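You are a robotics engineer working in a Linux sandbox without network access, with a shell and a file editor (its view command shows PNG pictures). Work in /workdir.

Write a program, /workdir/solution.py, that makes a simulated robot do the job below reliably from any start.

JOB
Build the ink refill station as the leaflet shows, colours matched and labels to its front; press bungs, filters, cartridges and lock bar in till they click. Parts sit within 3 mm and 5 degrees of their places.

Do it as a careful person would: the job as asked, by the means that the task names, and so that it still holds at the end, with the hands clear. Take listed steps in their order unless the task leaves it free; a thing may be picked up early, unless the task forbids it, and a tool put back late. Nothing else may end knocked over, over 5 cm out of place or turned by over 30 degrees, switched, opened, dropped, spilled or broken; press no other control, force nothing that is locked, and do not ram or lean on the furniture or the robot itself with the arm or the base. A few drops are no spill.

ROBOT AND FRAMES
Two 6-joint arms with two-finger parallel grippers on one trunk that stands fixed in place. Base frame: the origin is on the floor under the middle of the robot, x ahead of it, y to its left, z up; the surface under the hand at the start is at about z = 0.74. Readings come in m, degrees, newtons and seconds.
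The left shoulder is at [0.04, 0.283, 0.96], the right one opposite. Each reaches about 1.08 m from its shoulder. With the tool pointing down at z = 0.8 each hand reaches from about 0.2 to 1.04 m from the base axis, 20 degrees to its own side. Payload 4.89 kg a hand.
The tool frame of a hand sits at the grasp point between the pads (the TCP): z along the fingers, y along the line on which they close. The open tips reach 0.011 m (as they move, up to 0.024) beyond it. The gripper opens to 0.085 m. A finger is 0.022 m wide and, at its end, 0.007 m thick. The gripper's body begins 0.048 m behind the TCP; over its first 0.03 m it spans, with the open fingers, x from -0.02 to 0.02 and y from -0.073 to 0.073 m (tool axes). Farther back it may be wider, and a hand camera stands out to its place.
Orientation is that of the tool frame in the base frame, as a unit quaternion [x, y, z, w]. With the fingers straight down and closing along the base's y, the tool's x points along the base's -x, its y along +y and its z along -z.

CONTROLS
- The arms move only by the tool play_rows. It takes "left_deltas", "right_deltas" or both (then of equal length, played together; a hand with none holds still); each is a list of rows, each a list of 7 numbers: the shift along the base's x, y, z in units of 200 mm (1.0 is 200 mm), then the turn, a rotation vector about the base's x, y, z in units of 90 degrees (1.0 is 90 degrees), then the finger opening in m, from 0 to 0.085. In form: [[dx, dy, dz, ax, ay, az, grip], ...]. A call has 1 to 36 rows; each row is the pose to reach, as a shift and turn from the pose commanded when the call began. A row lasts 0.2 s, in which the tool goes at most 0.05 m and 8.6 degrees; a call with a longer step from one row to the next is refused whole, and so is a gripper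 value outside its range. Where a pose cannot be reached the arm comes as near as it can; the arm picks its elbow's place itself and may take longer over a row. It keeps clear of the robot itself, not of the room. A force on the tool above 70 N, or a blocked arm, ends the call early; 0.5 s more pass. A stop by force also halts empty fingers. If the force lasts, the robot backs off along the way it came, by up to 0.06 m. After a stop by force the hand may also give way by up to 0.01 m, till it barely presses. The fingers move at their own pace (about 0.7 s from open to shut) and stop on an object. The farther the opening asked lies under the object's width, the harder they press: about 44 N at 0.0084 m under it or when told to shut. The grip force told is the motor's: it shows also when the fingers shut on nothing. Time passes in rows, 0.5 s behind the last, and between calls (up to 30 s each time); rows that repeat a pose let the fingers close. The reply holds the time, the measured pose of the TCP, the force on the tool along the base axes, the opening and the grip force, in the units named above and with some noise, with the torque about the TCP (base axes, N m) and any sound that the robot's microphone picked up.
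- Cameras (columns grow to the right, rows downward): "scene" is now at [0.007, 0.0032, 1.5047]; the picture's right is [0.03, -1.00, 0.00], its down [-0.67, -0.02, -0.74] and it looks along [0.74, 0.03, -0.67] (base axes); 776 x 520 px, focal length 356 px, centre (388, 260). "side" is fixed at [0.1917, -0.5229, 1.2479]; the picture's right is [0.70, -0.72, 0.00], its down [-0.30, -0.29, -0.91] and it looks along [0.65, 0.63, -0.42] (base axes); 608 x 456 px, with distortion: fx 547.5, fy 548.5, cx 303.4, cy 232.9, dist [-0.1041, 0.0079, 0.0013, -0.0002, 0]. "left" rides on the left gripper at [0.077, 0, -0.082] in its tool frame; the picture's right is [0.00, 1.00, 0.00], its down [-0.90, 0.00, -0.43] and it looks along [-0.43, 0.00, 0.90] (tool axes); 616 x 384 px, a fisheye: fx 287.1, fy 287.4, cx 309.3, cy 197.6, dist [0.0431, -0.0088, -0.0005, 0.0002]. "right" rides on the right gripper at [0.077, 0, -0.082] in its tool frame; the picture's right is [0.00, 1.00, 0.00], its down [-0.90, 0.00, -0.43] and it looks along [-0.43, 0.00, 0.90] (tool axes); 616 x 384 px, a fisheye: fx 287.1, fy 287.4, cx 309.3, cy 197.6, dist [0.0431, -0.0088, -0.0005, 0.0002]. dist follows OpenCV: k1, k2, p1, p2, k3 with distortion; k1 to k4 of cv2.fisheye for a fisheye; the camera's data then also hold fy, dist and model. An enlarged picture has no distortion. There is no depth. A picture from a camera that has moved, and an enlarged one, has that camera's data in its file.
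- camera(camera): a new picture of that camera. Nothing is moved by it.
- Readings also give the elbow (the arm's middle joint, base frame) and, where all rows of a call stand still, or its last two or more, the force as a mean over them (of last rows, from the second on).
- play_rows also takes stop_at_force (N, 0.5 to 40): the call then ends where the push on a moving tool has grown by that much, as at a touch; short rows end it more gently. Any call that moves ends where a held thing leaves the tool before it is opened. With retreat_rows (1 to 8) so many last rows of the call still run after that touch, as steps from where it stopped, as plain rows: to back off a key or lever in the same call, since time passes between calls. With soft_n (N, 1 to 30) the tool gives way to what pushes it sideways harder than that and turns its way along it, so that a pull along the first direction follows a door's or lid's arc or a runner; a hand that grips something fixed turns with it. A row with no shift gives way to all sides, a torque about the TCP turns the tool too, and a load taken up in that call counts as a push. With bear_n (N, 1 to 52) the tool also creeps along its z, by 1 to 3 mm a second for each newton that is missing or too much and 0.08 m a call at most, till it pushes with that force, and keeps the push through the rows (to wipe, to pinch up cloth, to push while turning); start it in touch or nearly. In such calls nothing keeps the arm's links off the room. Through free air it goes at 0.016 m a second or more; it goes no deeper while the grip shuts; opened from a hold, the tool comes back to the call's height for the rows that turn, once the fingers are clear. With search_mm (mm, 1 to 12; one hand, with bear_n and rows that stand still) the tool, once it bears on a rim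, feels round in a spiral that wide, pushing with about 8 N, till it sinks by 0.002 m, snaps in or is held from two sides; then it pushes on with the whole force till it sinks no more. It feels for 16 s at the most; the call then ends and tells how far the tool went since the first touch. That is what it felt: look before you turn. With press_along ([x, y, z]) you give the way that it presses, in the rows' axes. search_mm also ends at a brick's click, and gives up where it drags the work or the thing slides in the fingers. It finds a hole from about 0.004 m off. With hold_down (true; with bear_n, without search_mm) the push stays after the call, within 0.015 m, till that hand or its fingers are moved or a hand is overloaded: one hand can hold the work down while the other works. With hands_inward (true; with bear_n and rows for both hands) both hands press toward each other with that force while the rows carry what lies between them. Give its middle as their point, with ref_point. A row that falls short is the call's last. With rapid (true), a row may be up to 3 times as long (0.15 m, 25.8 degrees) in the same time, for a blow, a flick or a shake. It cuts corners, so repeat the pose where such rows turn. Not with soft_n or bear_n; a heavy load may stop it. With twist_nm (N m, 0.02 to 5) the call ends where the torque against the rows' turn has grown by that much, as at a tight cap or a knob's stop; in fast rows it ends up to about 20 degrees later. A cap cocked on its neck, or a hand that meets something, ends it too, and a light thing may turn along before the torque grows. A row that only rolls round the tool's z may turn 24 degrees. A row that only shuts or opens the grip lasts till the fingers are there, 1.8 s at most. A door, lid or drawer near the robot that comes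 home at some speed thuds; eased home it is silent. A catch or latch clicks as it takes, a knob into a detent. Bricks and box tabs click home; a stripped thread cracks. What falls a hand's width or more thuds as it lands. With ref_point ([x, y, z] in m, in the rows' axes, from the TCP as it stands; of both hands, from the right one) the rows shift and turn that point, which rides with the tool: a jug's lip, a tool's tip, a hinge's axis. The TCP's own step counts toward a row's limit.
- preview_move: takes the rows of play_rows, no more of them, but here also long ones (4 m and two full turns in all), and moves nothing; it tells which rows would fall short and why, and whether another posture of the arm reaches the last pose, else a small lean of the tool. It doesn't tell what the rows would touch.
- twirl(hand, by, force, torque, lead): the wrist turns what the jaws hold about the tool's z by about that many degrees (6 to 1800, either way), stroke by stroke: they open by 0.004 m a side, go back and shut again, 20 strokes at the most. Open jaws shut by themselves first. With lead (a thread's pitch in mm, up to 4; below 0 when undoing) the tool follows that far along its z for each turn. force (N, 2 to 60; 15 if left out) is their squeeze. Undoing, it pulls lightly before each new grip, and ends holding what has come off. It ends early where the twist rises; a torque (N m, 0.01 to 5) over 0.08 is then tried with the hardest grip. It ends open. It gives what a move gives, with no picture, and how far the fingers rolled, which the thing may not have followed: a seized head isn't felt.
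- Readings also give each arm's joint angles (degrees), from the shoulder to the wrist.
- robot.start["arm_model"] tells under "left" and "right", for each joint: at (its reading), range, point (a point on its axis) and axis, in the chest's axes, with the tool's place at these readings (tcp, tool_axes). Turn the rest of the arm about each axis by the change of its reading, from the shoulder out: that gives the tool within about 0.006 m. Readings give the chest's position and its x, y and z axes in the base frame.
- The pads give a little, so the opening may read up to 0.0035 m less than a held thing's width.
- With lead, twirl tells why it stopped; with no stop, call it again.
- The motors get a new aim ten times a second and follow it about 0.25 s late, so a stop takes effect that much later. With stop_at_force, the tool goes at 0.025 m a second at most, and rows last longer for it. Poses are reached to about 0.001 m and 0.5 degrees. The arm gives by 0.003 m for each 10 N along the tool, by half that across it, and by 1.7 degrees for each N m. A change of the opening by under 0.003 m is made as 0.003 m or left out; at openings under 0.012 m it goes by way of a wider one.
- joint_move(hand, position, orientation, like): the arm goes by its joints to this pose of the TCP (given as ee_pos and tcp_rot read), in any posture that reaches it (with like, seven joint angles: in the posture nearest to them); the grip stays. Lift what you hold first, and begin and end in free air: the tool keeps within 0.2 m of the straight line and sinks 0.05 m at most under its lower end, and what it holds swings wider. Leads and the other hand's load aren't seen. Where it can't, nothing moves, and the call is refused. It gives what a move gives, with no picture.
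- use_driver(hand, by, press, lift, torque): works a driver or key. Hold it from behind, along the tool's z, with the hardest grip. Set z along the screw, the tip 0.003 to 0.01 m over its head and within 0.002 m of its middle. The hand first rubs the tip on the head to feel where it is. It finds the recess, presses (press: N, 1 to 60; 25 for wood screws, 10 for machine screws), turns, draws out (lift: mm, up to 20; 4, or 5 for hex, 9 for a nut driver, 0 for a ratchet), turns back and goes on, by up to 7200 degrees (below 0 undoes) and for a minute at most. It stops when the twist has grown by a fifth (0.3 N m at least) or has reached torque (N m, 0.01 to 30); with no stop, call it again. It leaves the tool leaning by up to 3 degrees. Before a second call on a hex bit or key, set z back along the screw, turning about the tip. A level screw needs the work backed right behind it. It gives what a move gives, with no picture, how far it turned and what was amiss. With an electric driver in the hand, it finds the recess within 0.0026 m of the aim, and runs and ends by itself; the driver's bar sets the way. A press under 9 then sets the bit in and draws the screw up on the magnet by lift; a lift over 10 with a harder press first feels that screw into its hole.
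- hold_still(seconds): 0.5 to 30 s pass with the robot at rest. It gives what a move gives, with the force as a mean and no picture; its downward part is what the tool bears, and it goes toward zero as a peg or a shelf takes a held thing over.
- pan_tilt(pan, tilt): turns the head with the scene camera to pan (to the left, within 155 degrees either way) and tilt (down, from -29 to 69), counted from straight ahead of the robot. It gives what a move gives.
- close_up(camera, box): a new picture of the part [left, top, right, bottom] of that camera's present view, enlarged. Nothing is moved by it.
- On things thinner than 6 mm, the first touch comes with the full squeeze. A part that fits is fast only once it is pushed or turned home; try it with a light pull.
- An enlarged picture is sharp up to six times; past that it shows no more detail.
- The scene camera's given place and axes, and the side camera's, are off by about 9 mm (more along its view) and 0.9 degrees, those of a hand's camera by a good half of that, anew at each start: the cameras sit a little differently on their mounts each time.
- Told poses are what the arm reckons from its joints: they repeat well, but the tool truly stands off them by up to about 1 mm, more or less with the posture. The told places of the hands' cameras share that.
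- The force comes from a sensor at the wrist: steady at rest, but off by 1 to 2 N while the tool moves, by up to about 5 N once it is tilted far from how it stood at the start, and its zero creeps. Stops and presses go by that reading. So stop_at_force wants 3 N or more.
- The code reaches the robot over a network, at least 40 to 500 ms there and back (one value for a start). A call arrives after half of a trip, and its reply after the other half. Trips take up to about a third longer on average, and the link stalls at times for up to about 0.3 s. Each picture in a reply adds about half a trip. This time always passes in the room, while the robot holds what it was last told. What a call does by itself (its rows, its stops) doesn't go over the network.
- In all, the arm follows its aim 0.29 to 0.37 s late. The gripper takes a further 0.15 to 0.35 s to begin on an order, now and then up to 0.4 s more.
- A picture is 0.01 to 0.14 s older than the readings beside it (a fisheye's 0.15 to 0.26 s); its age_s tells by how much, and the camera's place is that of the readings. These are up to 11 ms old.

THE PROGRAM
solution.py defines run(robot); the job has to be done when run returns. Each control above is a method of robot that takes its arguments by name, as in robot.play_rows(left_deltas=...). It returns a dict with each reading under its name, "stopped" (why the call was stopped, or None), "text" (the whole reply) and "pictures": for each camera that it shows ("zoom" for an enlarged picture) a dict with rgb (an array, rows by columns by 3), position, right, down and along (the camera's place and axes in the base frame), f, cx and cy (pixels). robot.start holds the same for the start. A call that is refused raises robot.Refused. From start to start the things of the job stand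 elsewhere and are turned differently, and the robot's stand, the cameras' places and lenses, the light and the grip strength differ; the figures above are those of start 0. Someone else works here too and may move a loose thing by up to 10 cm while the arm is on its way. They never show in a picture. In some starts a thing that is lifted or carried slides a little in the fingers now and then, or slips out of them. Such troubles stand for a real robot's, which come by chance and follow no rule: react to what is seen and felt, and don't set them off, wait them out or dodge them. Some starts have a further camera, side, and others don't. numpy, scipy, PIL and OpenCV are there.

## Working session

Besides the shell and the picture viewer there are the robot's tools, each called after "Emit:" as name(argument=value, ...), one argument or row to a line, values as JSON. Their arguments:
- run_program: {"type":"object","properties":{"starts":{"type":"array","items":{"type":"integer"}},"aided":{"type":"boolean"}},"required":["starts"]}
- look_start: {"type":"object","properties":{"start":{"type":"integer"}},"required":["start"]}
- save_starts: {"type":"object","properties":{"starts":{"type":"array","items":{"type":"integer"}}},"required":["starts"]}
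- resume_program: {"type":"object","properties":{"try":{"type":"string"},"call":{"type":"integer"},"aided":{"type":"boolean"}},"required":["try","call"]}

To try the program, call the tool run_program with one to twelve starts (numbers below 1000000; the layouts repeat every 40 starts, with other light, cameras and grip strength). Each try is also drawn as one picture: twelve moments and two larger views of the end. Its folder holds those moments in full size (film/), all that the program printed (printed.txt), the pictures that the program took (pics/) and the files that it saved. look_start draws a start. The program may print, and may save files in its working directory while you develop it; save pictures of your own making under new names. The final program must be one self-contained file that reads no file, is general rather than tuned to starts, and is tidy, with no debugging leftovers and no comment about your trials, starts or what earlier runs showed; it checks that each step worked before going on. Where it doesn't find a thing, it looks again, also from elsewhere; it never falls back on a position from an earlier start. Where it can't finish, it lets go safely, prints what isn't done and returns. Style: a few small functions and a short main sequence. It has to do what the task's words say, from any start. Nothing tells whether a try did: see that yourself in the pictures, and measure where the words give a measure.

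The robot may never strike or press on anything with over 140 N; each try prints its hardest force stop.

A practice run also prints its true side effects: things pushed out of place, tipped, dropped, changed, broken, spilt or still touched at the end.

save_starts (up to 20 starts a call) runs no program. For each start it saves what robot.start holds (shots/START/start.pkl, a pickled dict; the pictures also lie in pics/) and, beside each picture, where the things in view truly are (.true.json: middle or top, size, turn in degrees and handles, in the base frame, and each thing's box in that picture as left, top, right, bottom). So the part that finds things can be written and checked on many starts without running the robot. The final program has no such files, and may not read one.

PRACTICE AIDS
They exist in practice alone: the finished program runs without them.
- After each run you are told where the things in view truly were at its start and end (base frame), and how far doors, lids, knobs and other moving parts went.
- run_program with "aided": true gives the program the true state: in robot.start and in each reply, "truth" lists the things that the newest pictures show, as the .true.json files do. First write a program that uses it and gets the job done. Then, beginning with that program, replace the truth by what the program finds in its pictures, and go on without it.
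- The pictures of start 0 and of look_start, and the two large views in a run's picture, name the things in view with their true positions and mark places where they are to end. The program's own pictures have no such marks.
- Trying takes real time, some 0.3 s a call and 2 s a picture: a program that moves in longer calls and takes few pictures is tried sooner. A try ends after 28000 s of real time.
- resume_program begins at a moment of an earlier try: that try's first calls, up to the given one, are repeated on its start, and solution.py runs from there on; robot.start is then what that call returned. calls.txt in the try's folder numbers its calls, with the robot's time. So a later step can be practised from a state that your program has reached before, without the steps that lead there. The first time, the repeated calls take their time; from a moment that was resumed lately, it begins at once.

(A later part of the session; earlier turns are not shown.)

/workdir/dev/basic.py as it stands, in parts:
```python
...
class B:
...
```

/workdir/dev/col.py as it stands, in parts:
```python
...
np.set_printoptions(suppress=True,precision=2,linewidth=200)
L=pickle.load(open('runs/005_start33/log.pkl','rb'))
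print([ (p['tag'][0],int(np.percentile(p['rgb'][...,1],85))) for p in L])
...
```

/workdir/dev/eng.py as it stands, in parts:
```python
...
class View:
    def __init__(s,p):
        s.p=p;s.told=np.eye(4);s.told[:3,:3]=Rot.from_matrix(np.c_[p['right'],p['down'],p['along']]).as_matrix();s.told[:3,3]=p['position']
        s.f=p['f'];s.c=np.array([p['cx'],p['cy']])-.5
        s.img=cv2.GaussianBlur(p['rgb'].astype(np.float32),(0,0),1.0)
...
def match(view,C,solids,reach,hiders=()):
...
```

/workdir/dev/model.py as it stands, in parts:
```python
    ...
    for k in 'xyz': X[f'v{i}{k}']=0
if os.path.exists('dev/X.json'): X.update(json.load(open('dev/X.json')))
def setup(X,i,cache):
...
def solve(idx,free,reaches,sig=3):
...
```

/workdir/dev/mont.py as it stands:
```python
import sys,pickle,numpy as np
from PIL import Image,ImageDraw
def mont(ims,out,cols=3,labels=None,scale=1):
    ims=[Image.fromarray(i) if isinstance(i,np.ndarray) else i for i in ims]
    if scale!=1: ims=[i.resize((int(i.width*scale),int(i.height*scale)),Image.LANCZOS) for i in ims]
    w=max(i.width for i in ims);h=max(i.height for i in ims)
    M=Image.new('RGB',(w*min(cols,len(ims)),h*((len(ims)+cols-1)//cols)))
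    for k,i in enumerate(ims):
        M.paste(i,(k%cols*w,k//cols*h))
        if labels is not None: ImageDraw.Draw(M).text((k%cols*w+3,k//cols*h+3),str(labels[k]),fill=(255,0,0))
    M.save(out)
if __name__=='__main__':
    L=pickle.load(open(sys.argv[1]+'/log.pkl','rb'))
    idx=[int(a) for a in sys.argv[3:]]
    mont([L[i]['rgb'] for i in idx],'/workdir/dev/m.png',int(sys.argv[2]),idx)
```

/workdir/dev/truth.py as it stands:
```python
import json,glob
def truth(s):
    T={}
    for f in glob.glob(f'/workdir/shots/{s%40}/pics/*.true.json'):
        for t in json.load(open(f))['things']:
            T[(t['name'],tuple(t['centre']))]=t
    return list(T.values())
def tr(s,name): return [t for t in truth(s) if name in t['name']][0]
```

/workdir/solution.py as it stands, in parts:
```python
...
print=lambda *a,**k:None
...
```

View /workdir/dev/m.png

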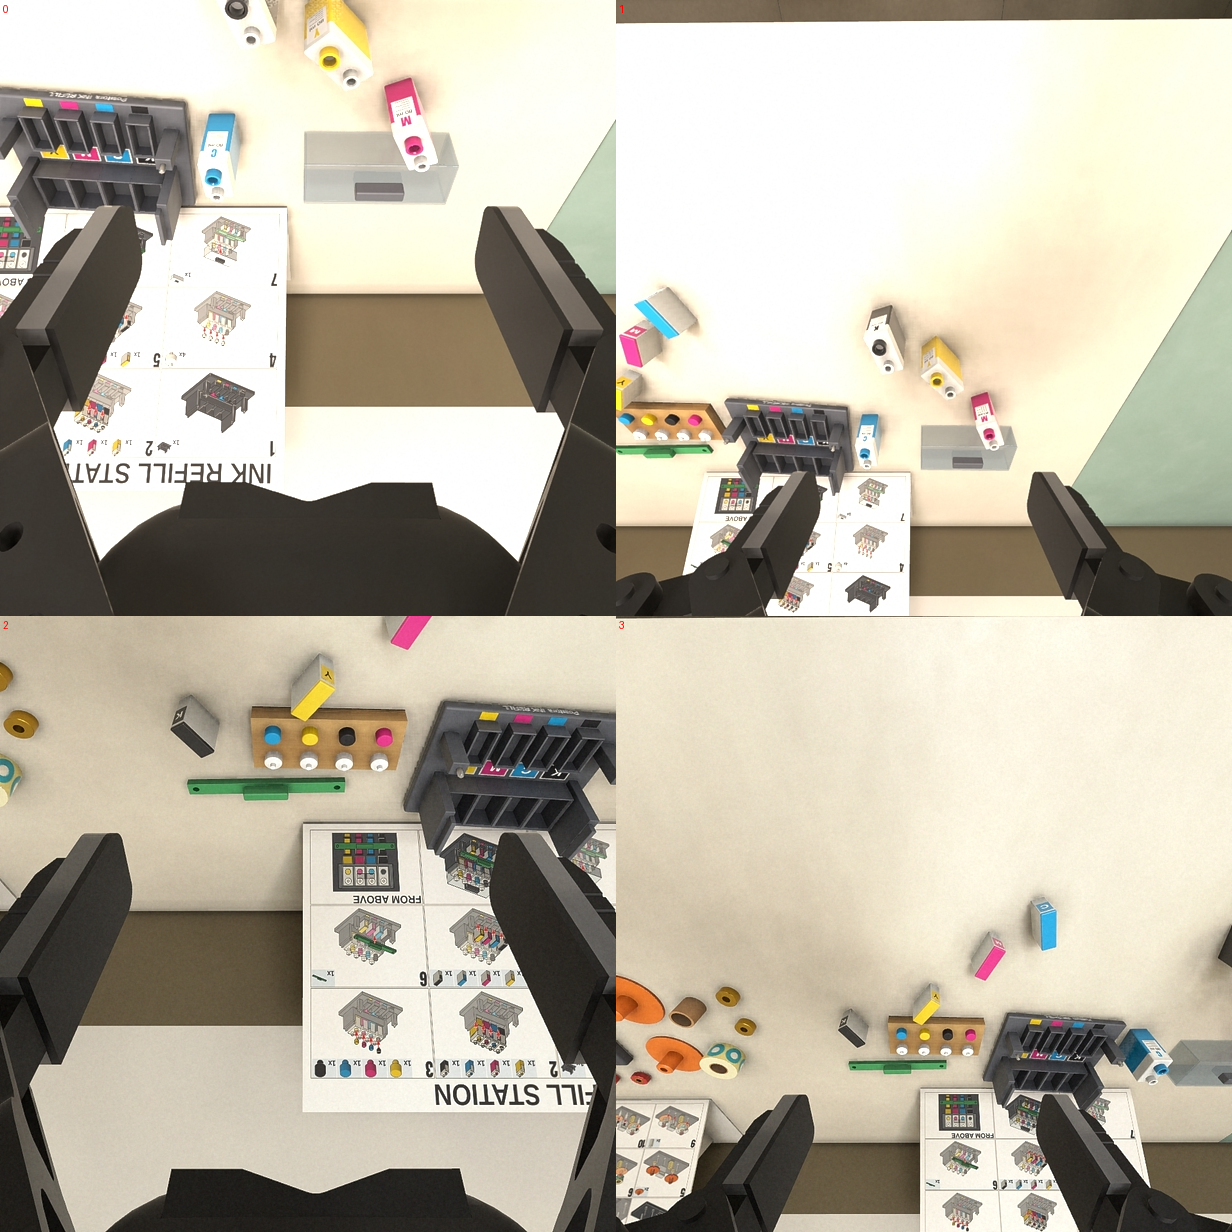

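```bash
mkdir -p /workdir/src; cd /workdir; cat > src/a_shapes.py <<'E'
"""Builds the ink refill station.

Every thing has a simple solid model. The hand cameras find these models and fit them to the edges
in a picture, before each grasp, before each insertion and after it. Lengths are in mm, angles in
degrees, and poses are 4x4 matrices. A thing's own x points from its front to its back.
"""
import itertools
from types import SimpleNamespace

import cv2
import numpy as np
from numpy.linalg import inv, norm
from scipy.spatial.transform import Rotation

TABLE = 740
UP = np.array([0, 0, 1.])


class Setback(Exception):
    """A step did not work out."""


# ---------------------------------------------------------------- geometry

def pose(x=0, y=0, z=0, rx=0, ry=0, rz=0):
    matrix = np.eye(4)
    matrix[:3, :3] = cv2.Rodrigues(np.radians([rx, ry, rz], dtype=float))[0]
    matrix[:3, 3] = x, y, z
    return matrix


def coordinates(matrix):
    return np.r_[matrix[:3, 3], Rotation.from_matrix(matrix[:3, :3]).as_rotvec(degrees=True)]


def put(matrix, points):
    return points @ matrix[:3, :3].T + matrix[:3, 3]


def unit(vectors):
    return vectors / (norm(vectors, axis=-1, keepdims=True) + 1e-9)


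def grid(*axes):
    return np.stack(np.meshgrid(*axes), -1).reshape(-1, len(axes)).astype(float)


class Solid:
    """An upright convex prism of one tone, with points along its edges."""

    def __init__(self, ring, bottom, top, tone, bevel=0):
        sides = len(ring)
        low, high = (np.c_[ring, np.full(sides, z)] for z in (bottom, top))
        next_low, next_high = np.roll(low, -1, 0), np.roll(high, -1, 0)
        out, up = np.cross(unit(next_low - low), UP), np.tile(UP, (sides, 1))
        self.tone = list(TONES).index(tone)
        self.middle, self.half = (low.min(0) + high.max(0)) / 2, (high.max(0) - low.min(0)) / 2
        self.normals = np.r_[out, [UP, -UP]]
        self.offsets = np.r_[(out * low).sum(1), top, -bottom]
        start, end = np.r_[high, low, next_low], np.r_[next_high, next_low, next_high]
        counts = np.clip(norm(end - start, axis=1) / 2.5, 1, 20).astype(int)
        counts[sides:] *= top - bottom > 1
        edge = np.repeat(np.arange(3 * sides), counts)
        share = np.concatenate([np.linspace(0, 1, count + 2)[1:-1] for count in counts])
        sharp = (edge < 2 * sides) | (sides == 4)
        self.edges = np.c_[start[edge] + share[:, None] * (end - start)[edge], unit(end - start)[edge],
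                           np.r_[out, out, out][edge], np.r_[up, -up, np.roll(out, -1, 0)][edge],
                           bevel * sharp, sharp]

    def depth(self, eye, rays, grow):
        rate = self.normals @ rays.T + 1e-9
        steps = (self.offsets + grow - self.normals @ eye)[:, None] / rate
        entry = np.where(rate < 0, steps, 0).max(0)
        return np.where(entry < np.where(rate > 0, steps, np.inf).min(0), entry, np.inf)


def block(x, y, length, width, *rest):
    return Solid([x, y] + np.array([(-1, -1), (1, -1), (1, 1), (-1, 1)]) * [length / 2, width / 2], *rest)


def rod(x, y, radius, *rest):
    angles = np.arange(24) * np.pi / 12
    return Solid([x, y] + radius * np.c_[np.cos(angles), np.sin(angles)], *rest)


class Thing:
    """Solids at a pose, which is kept relative to whatever carries them."""

    def __init__(self, solids, name='', parent=None):
        self.solids, self.name, self.parent, self.local = solids, name, parent, np.eye(4)
        self.middles = np.array([solid.middle for solid in solids])
        self.halves = np.array([solid.half for solid in solids])
        low, high = (self.middles - self.halves).min(0), (self.middles + self.halves).max(0)
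        self.box, self.middle, self.radius = grid(*zip(low, high)), (low + high) / 2, norm(high - low) / 2
        self.edges = np.concatenate([solid.edges for solid in solids])
        self.known = False

    @property
    def pose(self):
        return self.parent.pose @ self.local if self.parent else self.local

    @property
    def centre(self):
        return put(self.pose, self.middle)

    @property
    def corners(self):
        return put(self.pose, self.box)

    def set(self, world, parent=None):
        self.parent, self.local = parent, inv(parent.pose) @ world if parent else world

    def boxes(self, at):
        """The middles, axes and half sizes of its solids."""
        return put(at, self.middles), np.tile(at[:3, :3].T, (len(self.solids), 1, 1)), self.halves


def cast(things, eye, rays, grow=0):
    """How many of its own lengths each ray goes till it meets a thing, and the tone there."""
    depths, tones = np.full(len(rays), np.inf), np.zeros(len(rays), int)
    directions = unit(rays)
    for thing in things:
        back, way = inv(thing.pose), thing.centre - eye
        near = np.flatnonzero(way @ way - (directions @ way) ** 2 < (thing.radius + 2) ** 2)
        origin, turned = put(back, eye), rays[near] @ back[:3, :3].T
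        for solid in thing.solids if len(near) else ():
            depth = solid.depth(origin, turned, grow)
            hit = depth < depths[near]
            depths[near[hit]], tones[near[hit]] = depth[hit], solid.tone
    return depths, tones


def clearance(ours, theirs):
    """The least gap between two lists of box sets, by their separating axes."""
    (p, a, h), (q, b, k) = ([np.concatenate(x) for x in zip(*boxes)] for boxes in (ours, theirs))
    i, j = np.nonzero(norm(p[:, None] - q, axis=2) < norm(h, axis=1)[:, None] + norm(k, axis=1) + 50)
    crossed = np.cross(a[i][:, :, None], b[j][:, None]).reshape(-1, 9, 3)
    axes = unit(np.concatenate([a[i], b[j], crossed + 1e-5], 1))
    spans = np.concatenate([a[i] * h[i][..., None], b[j] * k[j][..., None]], 1)
    gaps = abs(np.einsum('nij,nj->ni', axes, p[i] - q[j])) - abs(axes @ spans.transpose(0, 2, 1)).sum(2)
    return gaps.max(1).min(initial=50)


# ---------------------------------------------------------------- the kit and the hand

# Colour relative to the table's; lowest and highest hue, saturation and value that pass for it.
TONES = {
    'table': ((1, 1, 1), (0, 0, 0), (360, 1, 9)),
    'white': ((1.03, 1.05, 1.1), (0, 0, .5), (360, .25, 9)),
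    'grey': ((.85, .87, .9), (0, 0, .3), (360, .25, 9)),
    'clear': ((.68, .74, .8), (0, 0, .35), (360, .3, 1)),
    'pad': ((.55, .55, .58), (0, 0, 0), (360, .4, .9)),
    'dark': ((.36, .38, .44), (0, 0, 0), (360, .4, .7)),
    'black': ((.2, .21, .23), (0, 0, 0), (360, .4, .6)),
    'cyan': ((.25, .7, 1), (185, .25, .2), (225, 1, 9)),
    'magenta': ((.97, .27, .62), (300, .25, .2), (355, 1, 9)),
    'yellow': ((1.05, .9, .22), (41, .25, .3), (70, 1, 9)),
    'green': ((.3, .65, .43), (115, .3, .2), (165, 1, 9)),
    'wood': ((.78, .62, .42), (22, .25, .2), (41, .7, 9)),
}
COLOURS = np.array([colour for colour, _, _ in TONES.values()])
SLOTS = {'black': 51.15, 'cyan': 17.05, 'magenta': -17.05, 'yellow': -51.15}


def base_shape():
    solids = [block(0, 0, 164, 190, 0, 14, 'dark', 2), block(40.2, 0, 57.5, 141, 14, 37.7, 'dark')]
    for ink, y in SLOTS.items():
        solids += [block(-75.7, y, 9.3, 16.3, 14, 14.1, ink), block(-44.1, y, 51, 23, 14, 27.6, 'dark'),
                   block(-6, y, 26.9, 29.6, 14, 14.1, 'white'), block(-6, y, 22.9, 25.8, 14, 14.12, ink)]
    for side in (1, -1):
        solids += [block(-44.1, side * 80.3, 16, 16, 14, 56.4, 'dark', 1),
                   rod(-44.1, side * 80.3, 2.6, 56.4, 65.7, 'grey', 1),
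                   block(40.2, side * 75, 68, 10.5, 14, 68, 'dark', 1),
                   block(40.2, side * 72.3, 58.2, 5, 68, 78, 'dark', 1)]
    return solids


def tank_shape(ink):
    return [block(0, 0, 52, 28, 0, 52, ink, 2), block(0, 0, 52, 28, 52, 70.5, 'white', 2),
            rod(-12, 0, 7.9, 70.5, 79, ink), rod(14.1, 0, 6.3, 70.5, 79, 'white'),
            rod(14.1, 0, 4.3, 79, 79.1, 'pad')]


def cartridge_shape(ink):
    return [block(0, 0, 44, 16, 39, 42, ink, .8), block(0, 0, 44, 16, 0, 39, 'grey', .8),
            block(-22, 0, .2, 13, 20, 38, ink)]


def bung_shape(ink):
    return [rod(0, 0, 8, 9, 19, ink, 1), rod(0, 0, 4.8, 0, 9, ink, 1)]


def filter_shape():
    return [rod(0, 0, 9.05, 9, 17.5, 'white', 1), rod(0, 0, 2.45, 17.5, 23.2, 'white'),
            rod(0, 0, 3, 0, 9, 'white', 1)]


def bar_shape():
    return [block(0, 0, 18, 178.2, 0, 7.6, 'green'), block(0, 0, 12.3, 50, 7.6, 20.5, 'green', 1.5),
            rod(0, 80.3, 3.5, 7.6, 7.7, 'black'), rod(0, -80.3, 3.5, 7.6, 7.7, 'black')]


def hood_shape():
    return [block(0, 0, 13.4, 50, 49.2, 64, 'dark', 1.5), block(0, 0, 65.5, 156.5, 0, 49.2, 'clear', .5)]


def fingertip(opening):
    """How far the fingers reach beyond the tool's origin."""
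    return np.sqrt(57.5 ** 2 - (opening / 2 - 5.7) ** 2) - 35.1


def hand_shape(opening):
    """Pads first, then the fingers' links, the palm and the camera."""
    tip, inside = fingertip(opening), opening / 2
    links = [(22, 0, 1.55, 37.3, 0, 'black'), (22, 1.55, 6.6, 37.3, 0, 'pad'), (15, 6.6, 13, 38, 5, 'black'),
             (39, 1, 14, 52, 38, 'black'), (27, 10, 31, 58, 42, 'black')]
    return [block(0, side * (inside + (near + far) / 2), width, far - near, tip - back, tip - front, tone)
            for width, near, far, back, front, tone in links for side in (1, -1)
            ] + [block(0, 0, 39, 124 + opening / 7, -100, tip - 58, 'black'),
                 block(0, 0, 76, 80, -190, -65, 'black')]
E
cat > src/b_vision.py <<'E'


# ---------------------------------------------------------------- seeing

MOUNT = pose(76.9, 0, -82.2, ry=-25.48) @ pose(rz=90)
FLAT = (9, 9, 0, 0, 0, 9)


class View:
    """A picture from a hand's camera, with the table's colour taken as white."""

    def __init__(self, arm, picture):
        self.arm, self.focal = arm, picture['f']
        self.middle = np.array([picture['cx'], picture['cy']]) - .5
        axes = Rotation.from_matrix(np.c_[picture['right'], picture['down'], picture['along']])
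        self.told = pose(*np.multiply(picture['position'], 1000), *axes.as_rotvec(degrees=True)) @ inv(MOUNT)
        if arm.white is None:
            arm.white = np.percentile(picture['rgb'], 60, axis=(0, 1))
        self.image = cv2.GaussianBlur(np.float32(picture['rgb'] / arm.white), (0, 0), 1)
        hsv = cv2.cvtColor(self.image, cv2.COLOR_RGB2HSV)
        self.passes = np.stack([cv2.inRange(hsv, low, high) > 0 for _, low, high in TONES.values()], -1)
        self.size = np.array(self.image.shape[1::-1])
        self.hand = Thing(hand_shape(arm.width), parent=self)

    @property
    def pose(self):
        return self.arm.offset.local @ self.told

    @property
    def camera(self):
        return self.pose @ MOUNT @ self.arm.lens.local

    def project(self, points):
        seen = put(inv(self.camera), points)
        return seen[..., :2] / np.maximum(seen[..., 2:], 1) * self.focal + self.middle

    def rays(self, pixels):
        return np.c_[(pixels - self.middle) / self.focal, np.ones(len(pixels))] @ self.camera[:3, :3].T

    def outline(self, thing, others, band):
        """The points of a thing's edges that are in sight, and the tones at a distance to both sides."""
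        at, eye = thing.pose, self.camera[:3, 3]
        points, along, one, two, bevel, sharp = np.split(thing.edges, [3, 6, 9, 12, 13], 1)
        sight = put(inv(at), eye) - points
        facing = [(sight * normal).sum(1, keepdims=True) > 0 for normal in (one, two)]
        across = unit(np.cross(along, sight))
        across *= np.where((across * (one + two)).sum(1, keepdims=True) > 0, 1, -1)
        rim = facing[0] != facing[1]
        rays = put(at, points) - eye
        points = put(at, points + bevel * (np.where(rim, across, unit(one + two)) - one - two))
        pixels = self.project(points)
        keep = (rim | facing[0] & (sharp > 0))[:, 0] & ((pixels > 5) & (pixels < self.size - 5)).all(1)
        keep[keep] = cast([thing], eye, rays[keep], -.15)[0] > 1
        keep[keep] = cast(others, eye, rays[keep], .5)[0] > .995
        points, across, pixels = points[keep], across[keep] @ at[:3, :3].T, pixels[keep]
        normals = unit(self.project(points + along[keep] @ at[:3, :3].T) - pixels)[:, ::-1] * [1, -1]
        scale = ((self.project(points + across) - pixels) * normals).sum(1)
        inner, outer = (cast([thing, *others], eye, points - eye + k * across)[1] for k in (-band, band))
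        change = COLOURS[outer] - COLOURS[inner]
        bold = norm(change, axis=1) > .35
        return SimpleNamespace(points=points, pixels=pixels, normals=normals * np.sign(scale)[:, None],
                               scale=abs(scale), inner=inner, outer=outer, change=change, bold=bold,
                               weight=np.where(bold, 1, np.where(inner != outer, .25, .05)))

    def support(self, thing, others, band=.8, shifts=np.zeros((1, 3))):
        """The share of a thing's outline that the picture bears out, for each shift of the thing."""
        line = self.outline(thing, others, band)
        use = np.flatnonzero(line.inner != line.outer)
        if len(use) < 12:
            return np.zeros(len(shifts))
        use = use[::1 + len(use) * len(shifts) // 50000]
        pixels = self.project(line.points[use] + shifts[:, None])
        step = line.normals[use] * np.maximum(band * line.scale[use], 2)[:, None]
        change, likely = 0, True
        for sign, tone in (-1, line.inner[use]), (1, line.outer[use]):
            column, row = np.clip(pixels + sign * step + .5, 0, self.size - 1).astype(int).transpose(2, 0, 1)
            change = change + sign * self.image[row, column]
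            likely = likely & self.passes[row, column, tone]
        wanted = line.change[use]
        contrast = np.where(line.bold[use], (change * wanted).sum(2) / (wanted ** 2).sum(1) / .35,
                            norm(change, axis=2) / .08)
        return (likely * np.clip(contrast, 0, 1)) @ line.weight[use] / line.weight[use].sum()

    def nearest_edges(self, line, reach):
        """Where the picture has a fitting edge across each point of an outline, and how plain it is."""
        reach = max(2, round(reach * np.median(line.scale)))
        steps = np.arange(-reach - 2, reach + 3)
        profile = 0
        for aside in (-2, 0, 2):
            start = line.pixels + aside * line.normals[:, ::-1] * [1, -1]
            spots = np.float32(start[:, None] + steps[:, None] * line.normals[:, None])
            profile += cv2.remap(self.image, spots, None, cv2.INTER_LINEAR, borderMode=cv2.BORDER_REPLICATE)
        slope = (profile[:, 2:] - profile[:, :-2]) / 6
        slope = np.where(line.bold[:, None], (slope * unit(line.change)[:, None]).sum(2), norm(slope, axis=2))
        peaks = slope[:, 1:-1].clip(0) * (slope[:, 1:-1] >= np.maximum(slope[:, :-2], slope[:, 2:]))
        best = (peaks * np.exp(-1.4 * (steps[2:-2] / reach) ** 2)).argmax(1)
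        before, peak, after = (slope[np.arange(len(best)), best + k] for k in range(3))
        fraction = np.clip((before - after) / np.minimum(before - 2 * peak + after, -1e-6), -1, 1) / 2
        plain = np.clip(peaks[np.arange(len(best)), best] / .06, 0, 1) ** 2
        return line.pixels + (steps[best + 2] + fraction)[:, None] * line.normals, plain


def fit(sights, free, scene, reaches=(5, 3, 1.5, .8, .6)):
    """Adjusts poses till the things lie on the edges in their views.

    sights holds pairs of a view and a thing, free pairs of an owner of a pose and its six spreads.
    """
    spreads = np.array([spread for _, spread in free], float)
    firsts, loose = [owner.local for owner, _ in free], spreads > 0
    state = np.zeros(loose.sum())

    def misses(values):
        changes = np.zeros(spreads.shape)
        changes[loose] = values * spreads[loose]
        for (owner, _), first, change in zip(free, firsts, changes):
            pivot = pose(*put(first, getattr(owner, 'middle', np.zeros(3))))
            owner.local = pivot @ pose(*change) @ inv(pivot) @ first
        return np.concatenate([((view.project(put(thing.pose, own)) - found) * line.normals).sum(1) / line.scale
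                               for view, thing, line, own, found, _ in matches])

    for reach in reaches:
        matches = []
        for view, thing in sights:
            others = [] if thing.parent is view else [view.hand] + [x for x in scene if x is not thing]
            line = view.outline(thing, others, .8)
            if len(line.points):
                own = put(inv(thing.pose), line.points)
                matches.append((view, thing, line, own, *view.nearest_edges(line, reach)))
        if not matches:
            return
        trust = np.concatenate([line.weight * plain for _, _, line, _, _, plain in matches])
        slack = np.concatenate([np.maximum(reach / 3, .8 / match[2].scale) for match in matches])
        miss, step = misses(state), np.zeros(len(state))
        slopes = np.array([misses(state + nudge) - miss for nudge in np.eye(len(state)) / 1000]).T * 1000
        for wide in (3, 2, 1.5, 1, 1, 1):
            weight = 10 * trust / (1 + ((miss + slopes @ step) / slack / wide) ** 2) ** 2
            step = -np.linalg.solve(slopes.T * weight @ slopes + np.eye(len(state)),
                                    slopes.T @ (weight * miss) + state)
        state = state + step
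        misses(state)


def blobs(view, thing, scene):
    """Places on the table where the picture has the thing's main tone and no known thing explains it."""
    mask = view.passes[::3, ::3, thing.solids[0].tone].copy()
    pixels, eye = np.argwhere(mask)[:, ::-1] * 3, view.camera[:3, 3]
    mask[mask] = np.isinf(cast([view.hand, *scene], eye, view.rays(pixels), 2)[0])
    _, _, stats, middles = cv2.connectedComponentsWithStats(np.uint8(mask))
    rays = view.rays(middles[1:] * 3)
    depths = (TABLE + thing.solids[0].middle[2] - eye[2]) / rays[:, 2]
    sizes = 3 * np.sqrt(stats[1:, 4]) * depths / view.focal / norm(thing.solids[0].half)
    places = []
    for index in np.argsort(abs(sizes - 1)):
        place = eye + depths[index] * rays[index]
        if .2 < sizes[index] < 4 and all(norm(place - other) > thing.radius / 2 for other in places):
            places.append(place)
    return places[:6]


def search(view, thing, scene, rests):
    """Puts a thing where it fits the picture best, in any of the ways it can rest; tells the support."""
    band = thing.radius / 12
    shifts = grid(np.arange(-8, 9), np.arange(-8, 9), [0]) * band
    others, guesses, results = [view.hand, *scene], [], [(0, thing.pose)]
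    for (x, y, _), rest, yaw in itertools.product(blobs(view, thing, scene), rests, range(0, 360, 10)):
        thing.set(pose(x, y, TABLE, rz=yaw) @ rest)
        scores = view.support(thing, [], band, shifts)
        guesses.append((scores.max(), pose(*shifts[scores.argmax()]) @ thing.pose))
    for _, guess in sorted(guesses, key=lambda entry: -entry[0])[:8]:
        thing.set(guess)
        fit([(view, thing)], [(thing, FLAT)], scene, (2 * band, band, band / 2, 1, 1))
        results.append((view.support(thing, others, 1.5)[0], thing.pose))
    score, best = max(results, key=lambda entry: entry[0])
    thing.set(best)
    return score


def find_pads(view):
    """Sets the camera's place on its mount from how it sees its own finger pads."""
    pads, lens = Thing(view.hand.solids[:4], parent=view), view.arm.lens
    shifts = grid(*[np.arange(-14, 15, 2)] * 3)
    scores = np.concatenate([view.support(pads, [], 1.5, some) for some in np.array_split(shifts, 15)])
    lens.local = lens.local @ pose(*-shifts[scores.argmax()] @ view.camera[:3, :3])
    fit([(view, pads)], [(lens, (9, 9, 9, .6, .6, .6))], [], (3, 2, 1, .6, .6))
    return pads
E
cat > dev/off.py <<'E'
import os
os.environ['OMP_NUM_THREADS']=os.environ['OPENBLAS_NUM_THREADS']='1'
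import sys,pickle,time,glob
sys.path.insert(0,'/workdir/dev')
from mont import mont
from truth import *
for f in sorted(glob.glob('/workdir/src/[a-z]_*.py')): exec(compile(open(f).read(),f,'exec'))
np.set_printoptions(suppress=True,precision=2,linewidth=200)
def fake(w=85): return SimpleNamespace(white=None,width=w,offset=SimpleNamespace(local=np.eye(4)),lens=SimpleNamespace(local=np.eye(4)))
def overlay(view,things,scene=None,sc=1):
    im=np.uint8(np.clip(view.image*view.arm.white,0,255)).copy()
    if sc!=1: im=cv2.resize(im,None,fx=sc,fy=sc)
    for t in things:
        l=view.outline(t,[] if t.parent is view else [view.hand]+[x for x in (scene or things) if x is not t],.8)
        for p,b in zip(l.pixels,l.bold): cv2.circle(im,tuple(int(round(a)) for a in ((p+.5)*sc-.5)*8),7,(255,0,0) if b else (0,255,0),-1,cv2.LINE_AA,3)
    return im
E
cat > dev/t1.py <<'E'
exec(open('/workdir/dev/off.py').read())
ims=[]
for s in map(int,sys.argv[1:]):
    L=pickle.load(open(f'runs/007_start{s}/log.pkl','rb'))
    scene=[];out=[];t0=time.time()
    for k,names in((0,[('base',base_shape())]+[(i+' ink',tank_shape(i)) for i in list(SLOTS)[::-1]]+[('hood',hood_shape())]),(2,[('tray',[block(0,0,71,151,0,16.7,'wood')]),('bar',bar_shape())]+[(i+' refill c',cartridge_shape(i)) for i in list(SLOTS)[::-1]])):
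        arm=fake();v=View(arm,L[k+1]);f=View(arm,L[k]);pads=find_pads(f)
        out.append('\n  lens %s %.2f'%(coordinates(arm.lens.local),f.support(pads,[])[0]))
        for n,sh in names:
            t=Thing(sh,n);sc=search(v,t,scene,[np.eye(4)]);scene.append(t);c=coordinates(t.pose)
            try:
                T=tr(s,n);e='(%.0f %.0f %.0f)'%(c[0]-T['centre'][0]*1000,c[1]-T['centre'][1]*1000,(c[5]-T['yaw']-90+180)%360-180)
            except IndexError: e='[%.0f]'%c[5]
            out.append('%s %.2f %s'%(n[:3],sc,e))
        ims.append(overlay(v,scene)[200:520])
    print(s,'%.0fs'%(time.time()-t0),*out)
mont(ims,'dev/m.png',2)
E
python3 -c "
import sys;sys.path.insert(0,'dev')
from truth import *;print(tr(1,'base'))"
```

```text
{'name': 'refill station base', 'centre': [0.947, 0.048, 0.779], 'size': [0.19, 0.164, 0.078], 'yaw': -79.0, 'tilt': 0, 'foot_top_z': [0.74, 0.818], 'box': [147, 269, 266, 362]}
```

```bash
cd /workdir; python3 dev/t1.py 1 4 22
```

```text
1 28s 
  lens [-0.6  -1.04  3.95 -0.05 -0.01 -0.3 ] 0.68 bas 0.83 (3 -1 -0) yel 0.52 (3 1 -1) mag 0.71 (2 1 -1) cya 0.80 (1 -1 -1) bla 0.77 (2 -0 0) hoo 0.49 (-119 -472 -142) 
  lens [ 0.12  3.13 -4.6   0.01  0.12 -0.06] 0.66 tra 0.71 [174] bar 0.60 [13] yel 0.87 [-30] mag 0.40 (287 63 179) cya 0.95 (2 1 0) bla 0.99 (3 1 -180)
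4 30s 
  lens [-0.2  -1.44  4.33  0.27 -0.18  0.02] 0.48 bas 0.73 (-2 3 0) yel 0.66 (49 -489 93) mag 0.50 (-2 -1 1) cya 0.56 (-5 -3 -14) bla 0.61 (353 -318 -47) hoo 1.00 (-2 0 -180) 
  lens [-0.87 -0.25  7.91  0.06 -0.09  0.09] 0.66 tra 0.76 [178] bar 0.61 [-179] yel 0.96 [-36] mag 0.85 (1 1 180) cya 0.91 (0 1 0) bla 0.89 (474 229 -160)
22 27s 
  lens [-1.87  3.28 -2.81 -0.07  0.18 -0.  ] 0.66 bas 0.82 (0 -1 -0) yel 0.75 (0 -1 1) mag 0.79 (-1 1 1) cya 0.87 (1 -1 0) bla 0.51 (-0 -0 -0) hoo 0.99 (1 -0 -1) 
  lens [-0.2   7.03  2.24 -0.1   0.22 -0.02] 0.67 tra 0.79 [177] bar 0.62 [9] yel 0.94 [-40] mag 0.84 (3 -1 179) cya 0.88 (1 1 0) bla 0.98 (2 0 180)
```

View /workdir/dev/m.png

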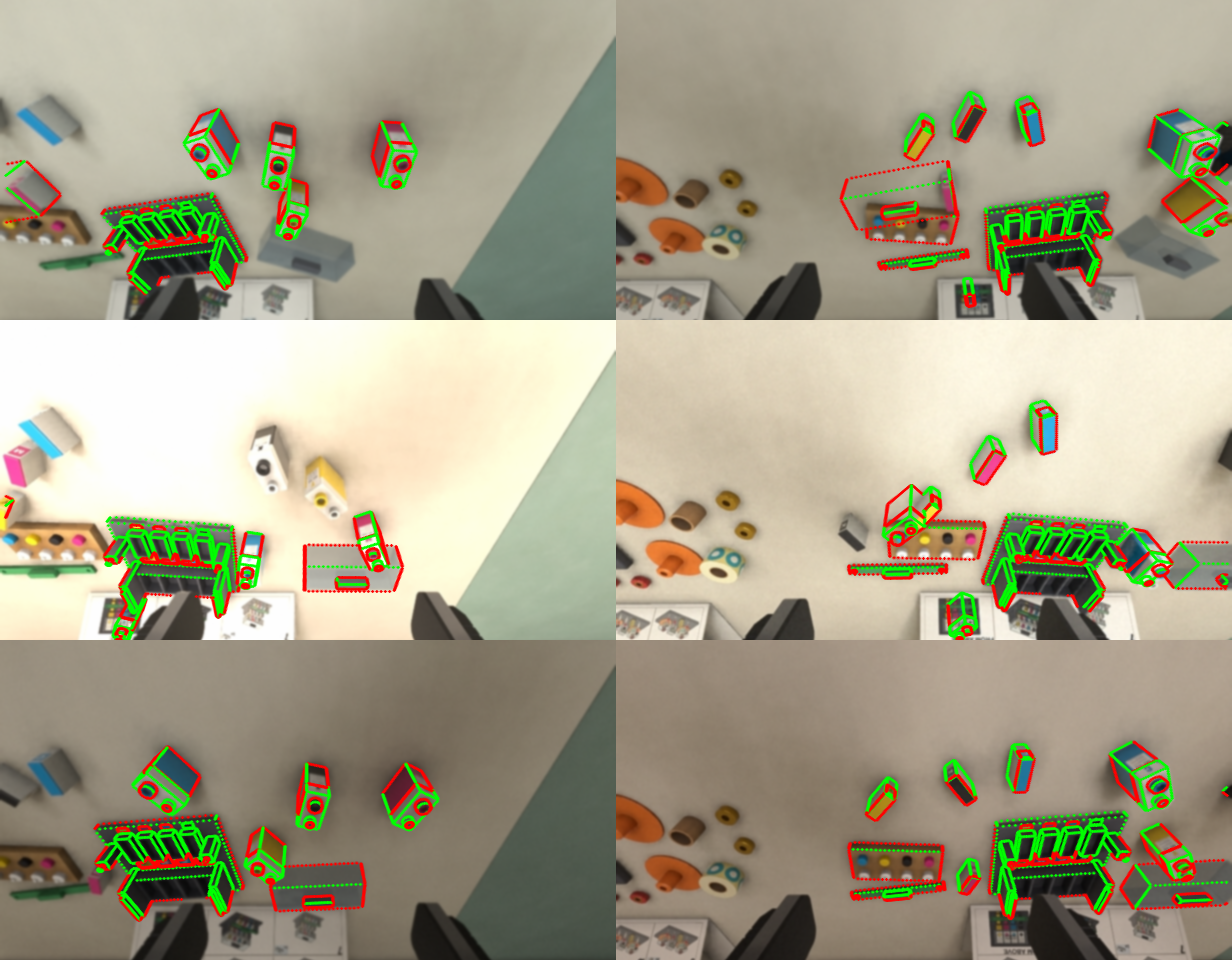

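```bash
cd /workdir; cat > dev/t2.py <<'E'
exec(open('/workdir/dev/off.py').read())
import json
X=json.load(open('dev/X.json'));L=pickle.load(open('runs/005_start33/log.pkl','rb'))
def view(i):
    p=L[i];h=p['cam'];a=fake(p['width']*1000);a.white=np.array([200.]*3);a.lens.local=pose(*[X[h+str(k)] for k in range(6)]);a.offset.local=pose(X[h+'ox'],X[h+'oy'],X[h+'oz']-.6)
    return View(a,p)
def flat(i,n,f,A,B):
    v=view(i);T=pose(X[n+'_x'],X[n+'_y'],740,rz=X[n+'_a'])
    a=np.arange(A[0],A[1],.125);b=np.arange(B[1],B[0],-.125);G=grid(a,b)
    u=v.project(put(T,f(G[:,0],G[:,1]))).reshape(len(b),len(a),2)
    im=cv2.remap(L[i]['rgb'],np.float32(u),None,cv2.INTER_LINEAR)
    for z in range(-100,100,10):
        y=int((B[1]-z)*8);cv2.line(im,(0,y),(25,y),(255,0,0));cv2.putText(im,str(z),(0,y-2),0,.4,(255,0,0))
        x=int((z-A[0])*8);cv2.line(im,(x,0),(x,25),(255,0,0))
    return im
if __name__=='__main__':
  mont([flat(i,'tank',lambda a,b:np.c_[a*0-26,-a,b],(-20,20),(-4,82)) for i in(10,11,12)]+[flat(i,'cart',lambda a,b:np.c_[a*0-22,-a,b],(-20,20),(-4,82)) for i in(37,36)],'dev/m.png',5)
E
python3 dev/t2.py
```

```text
(no output)
```

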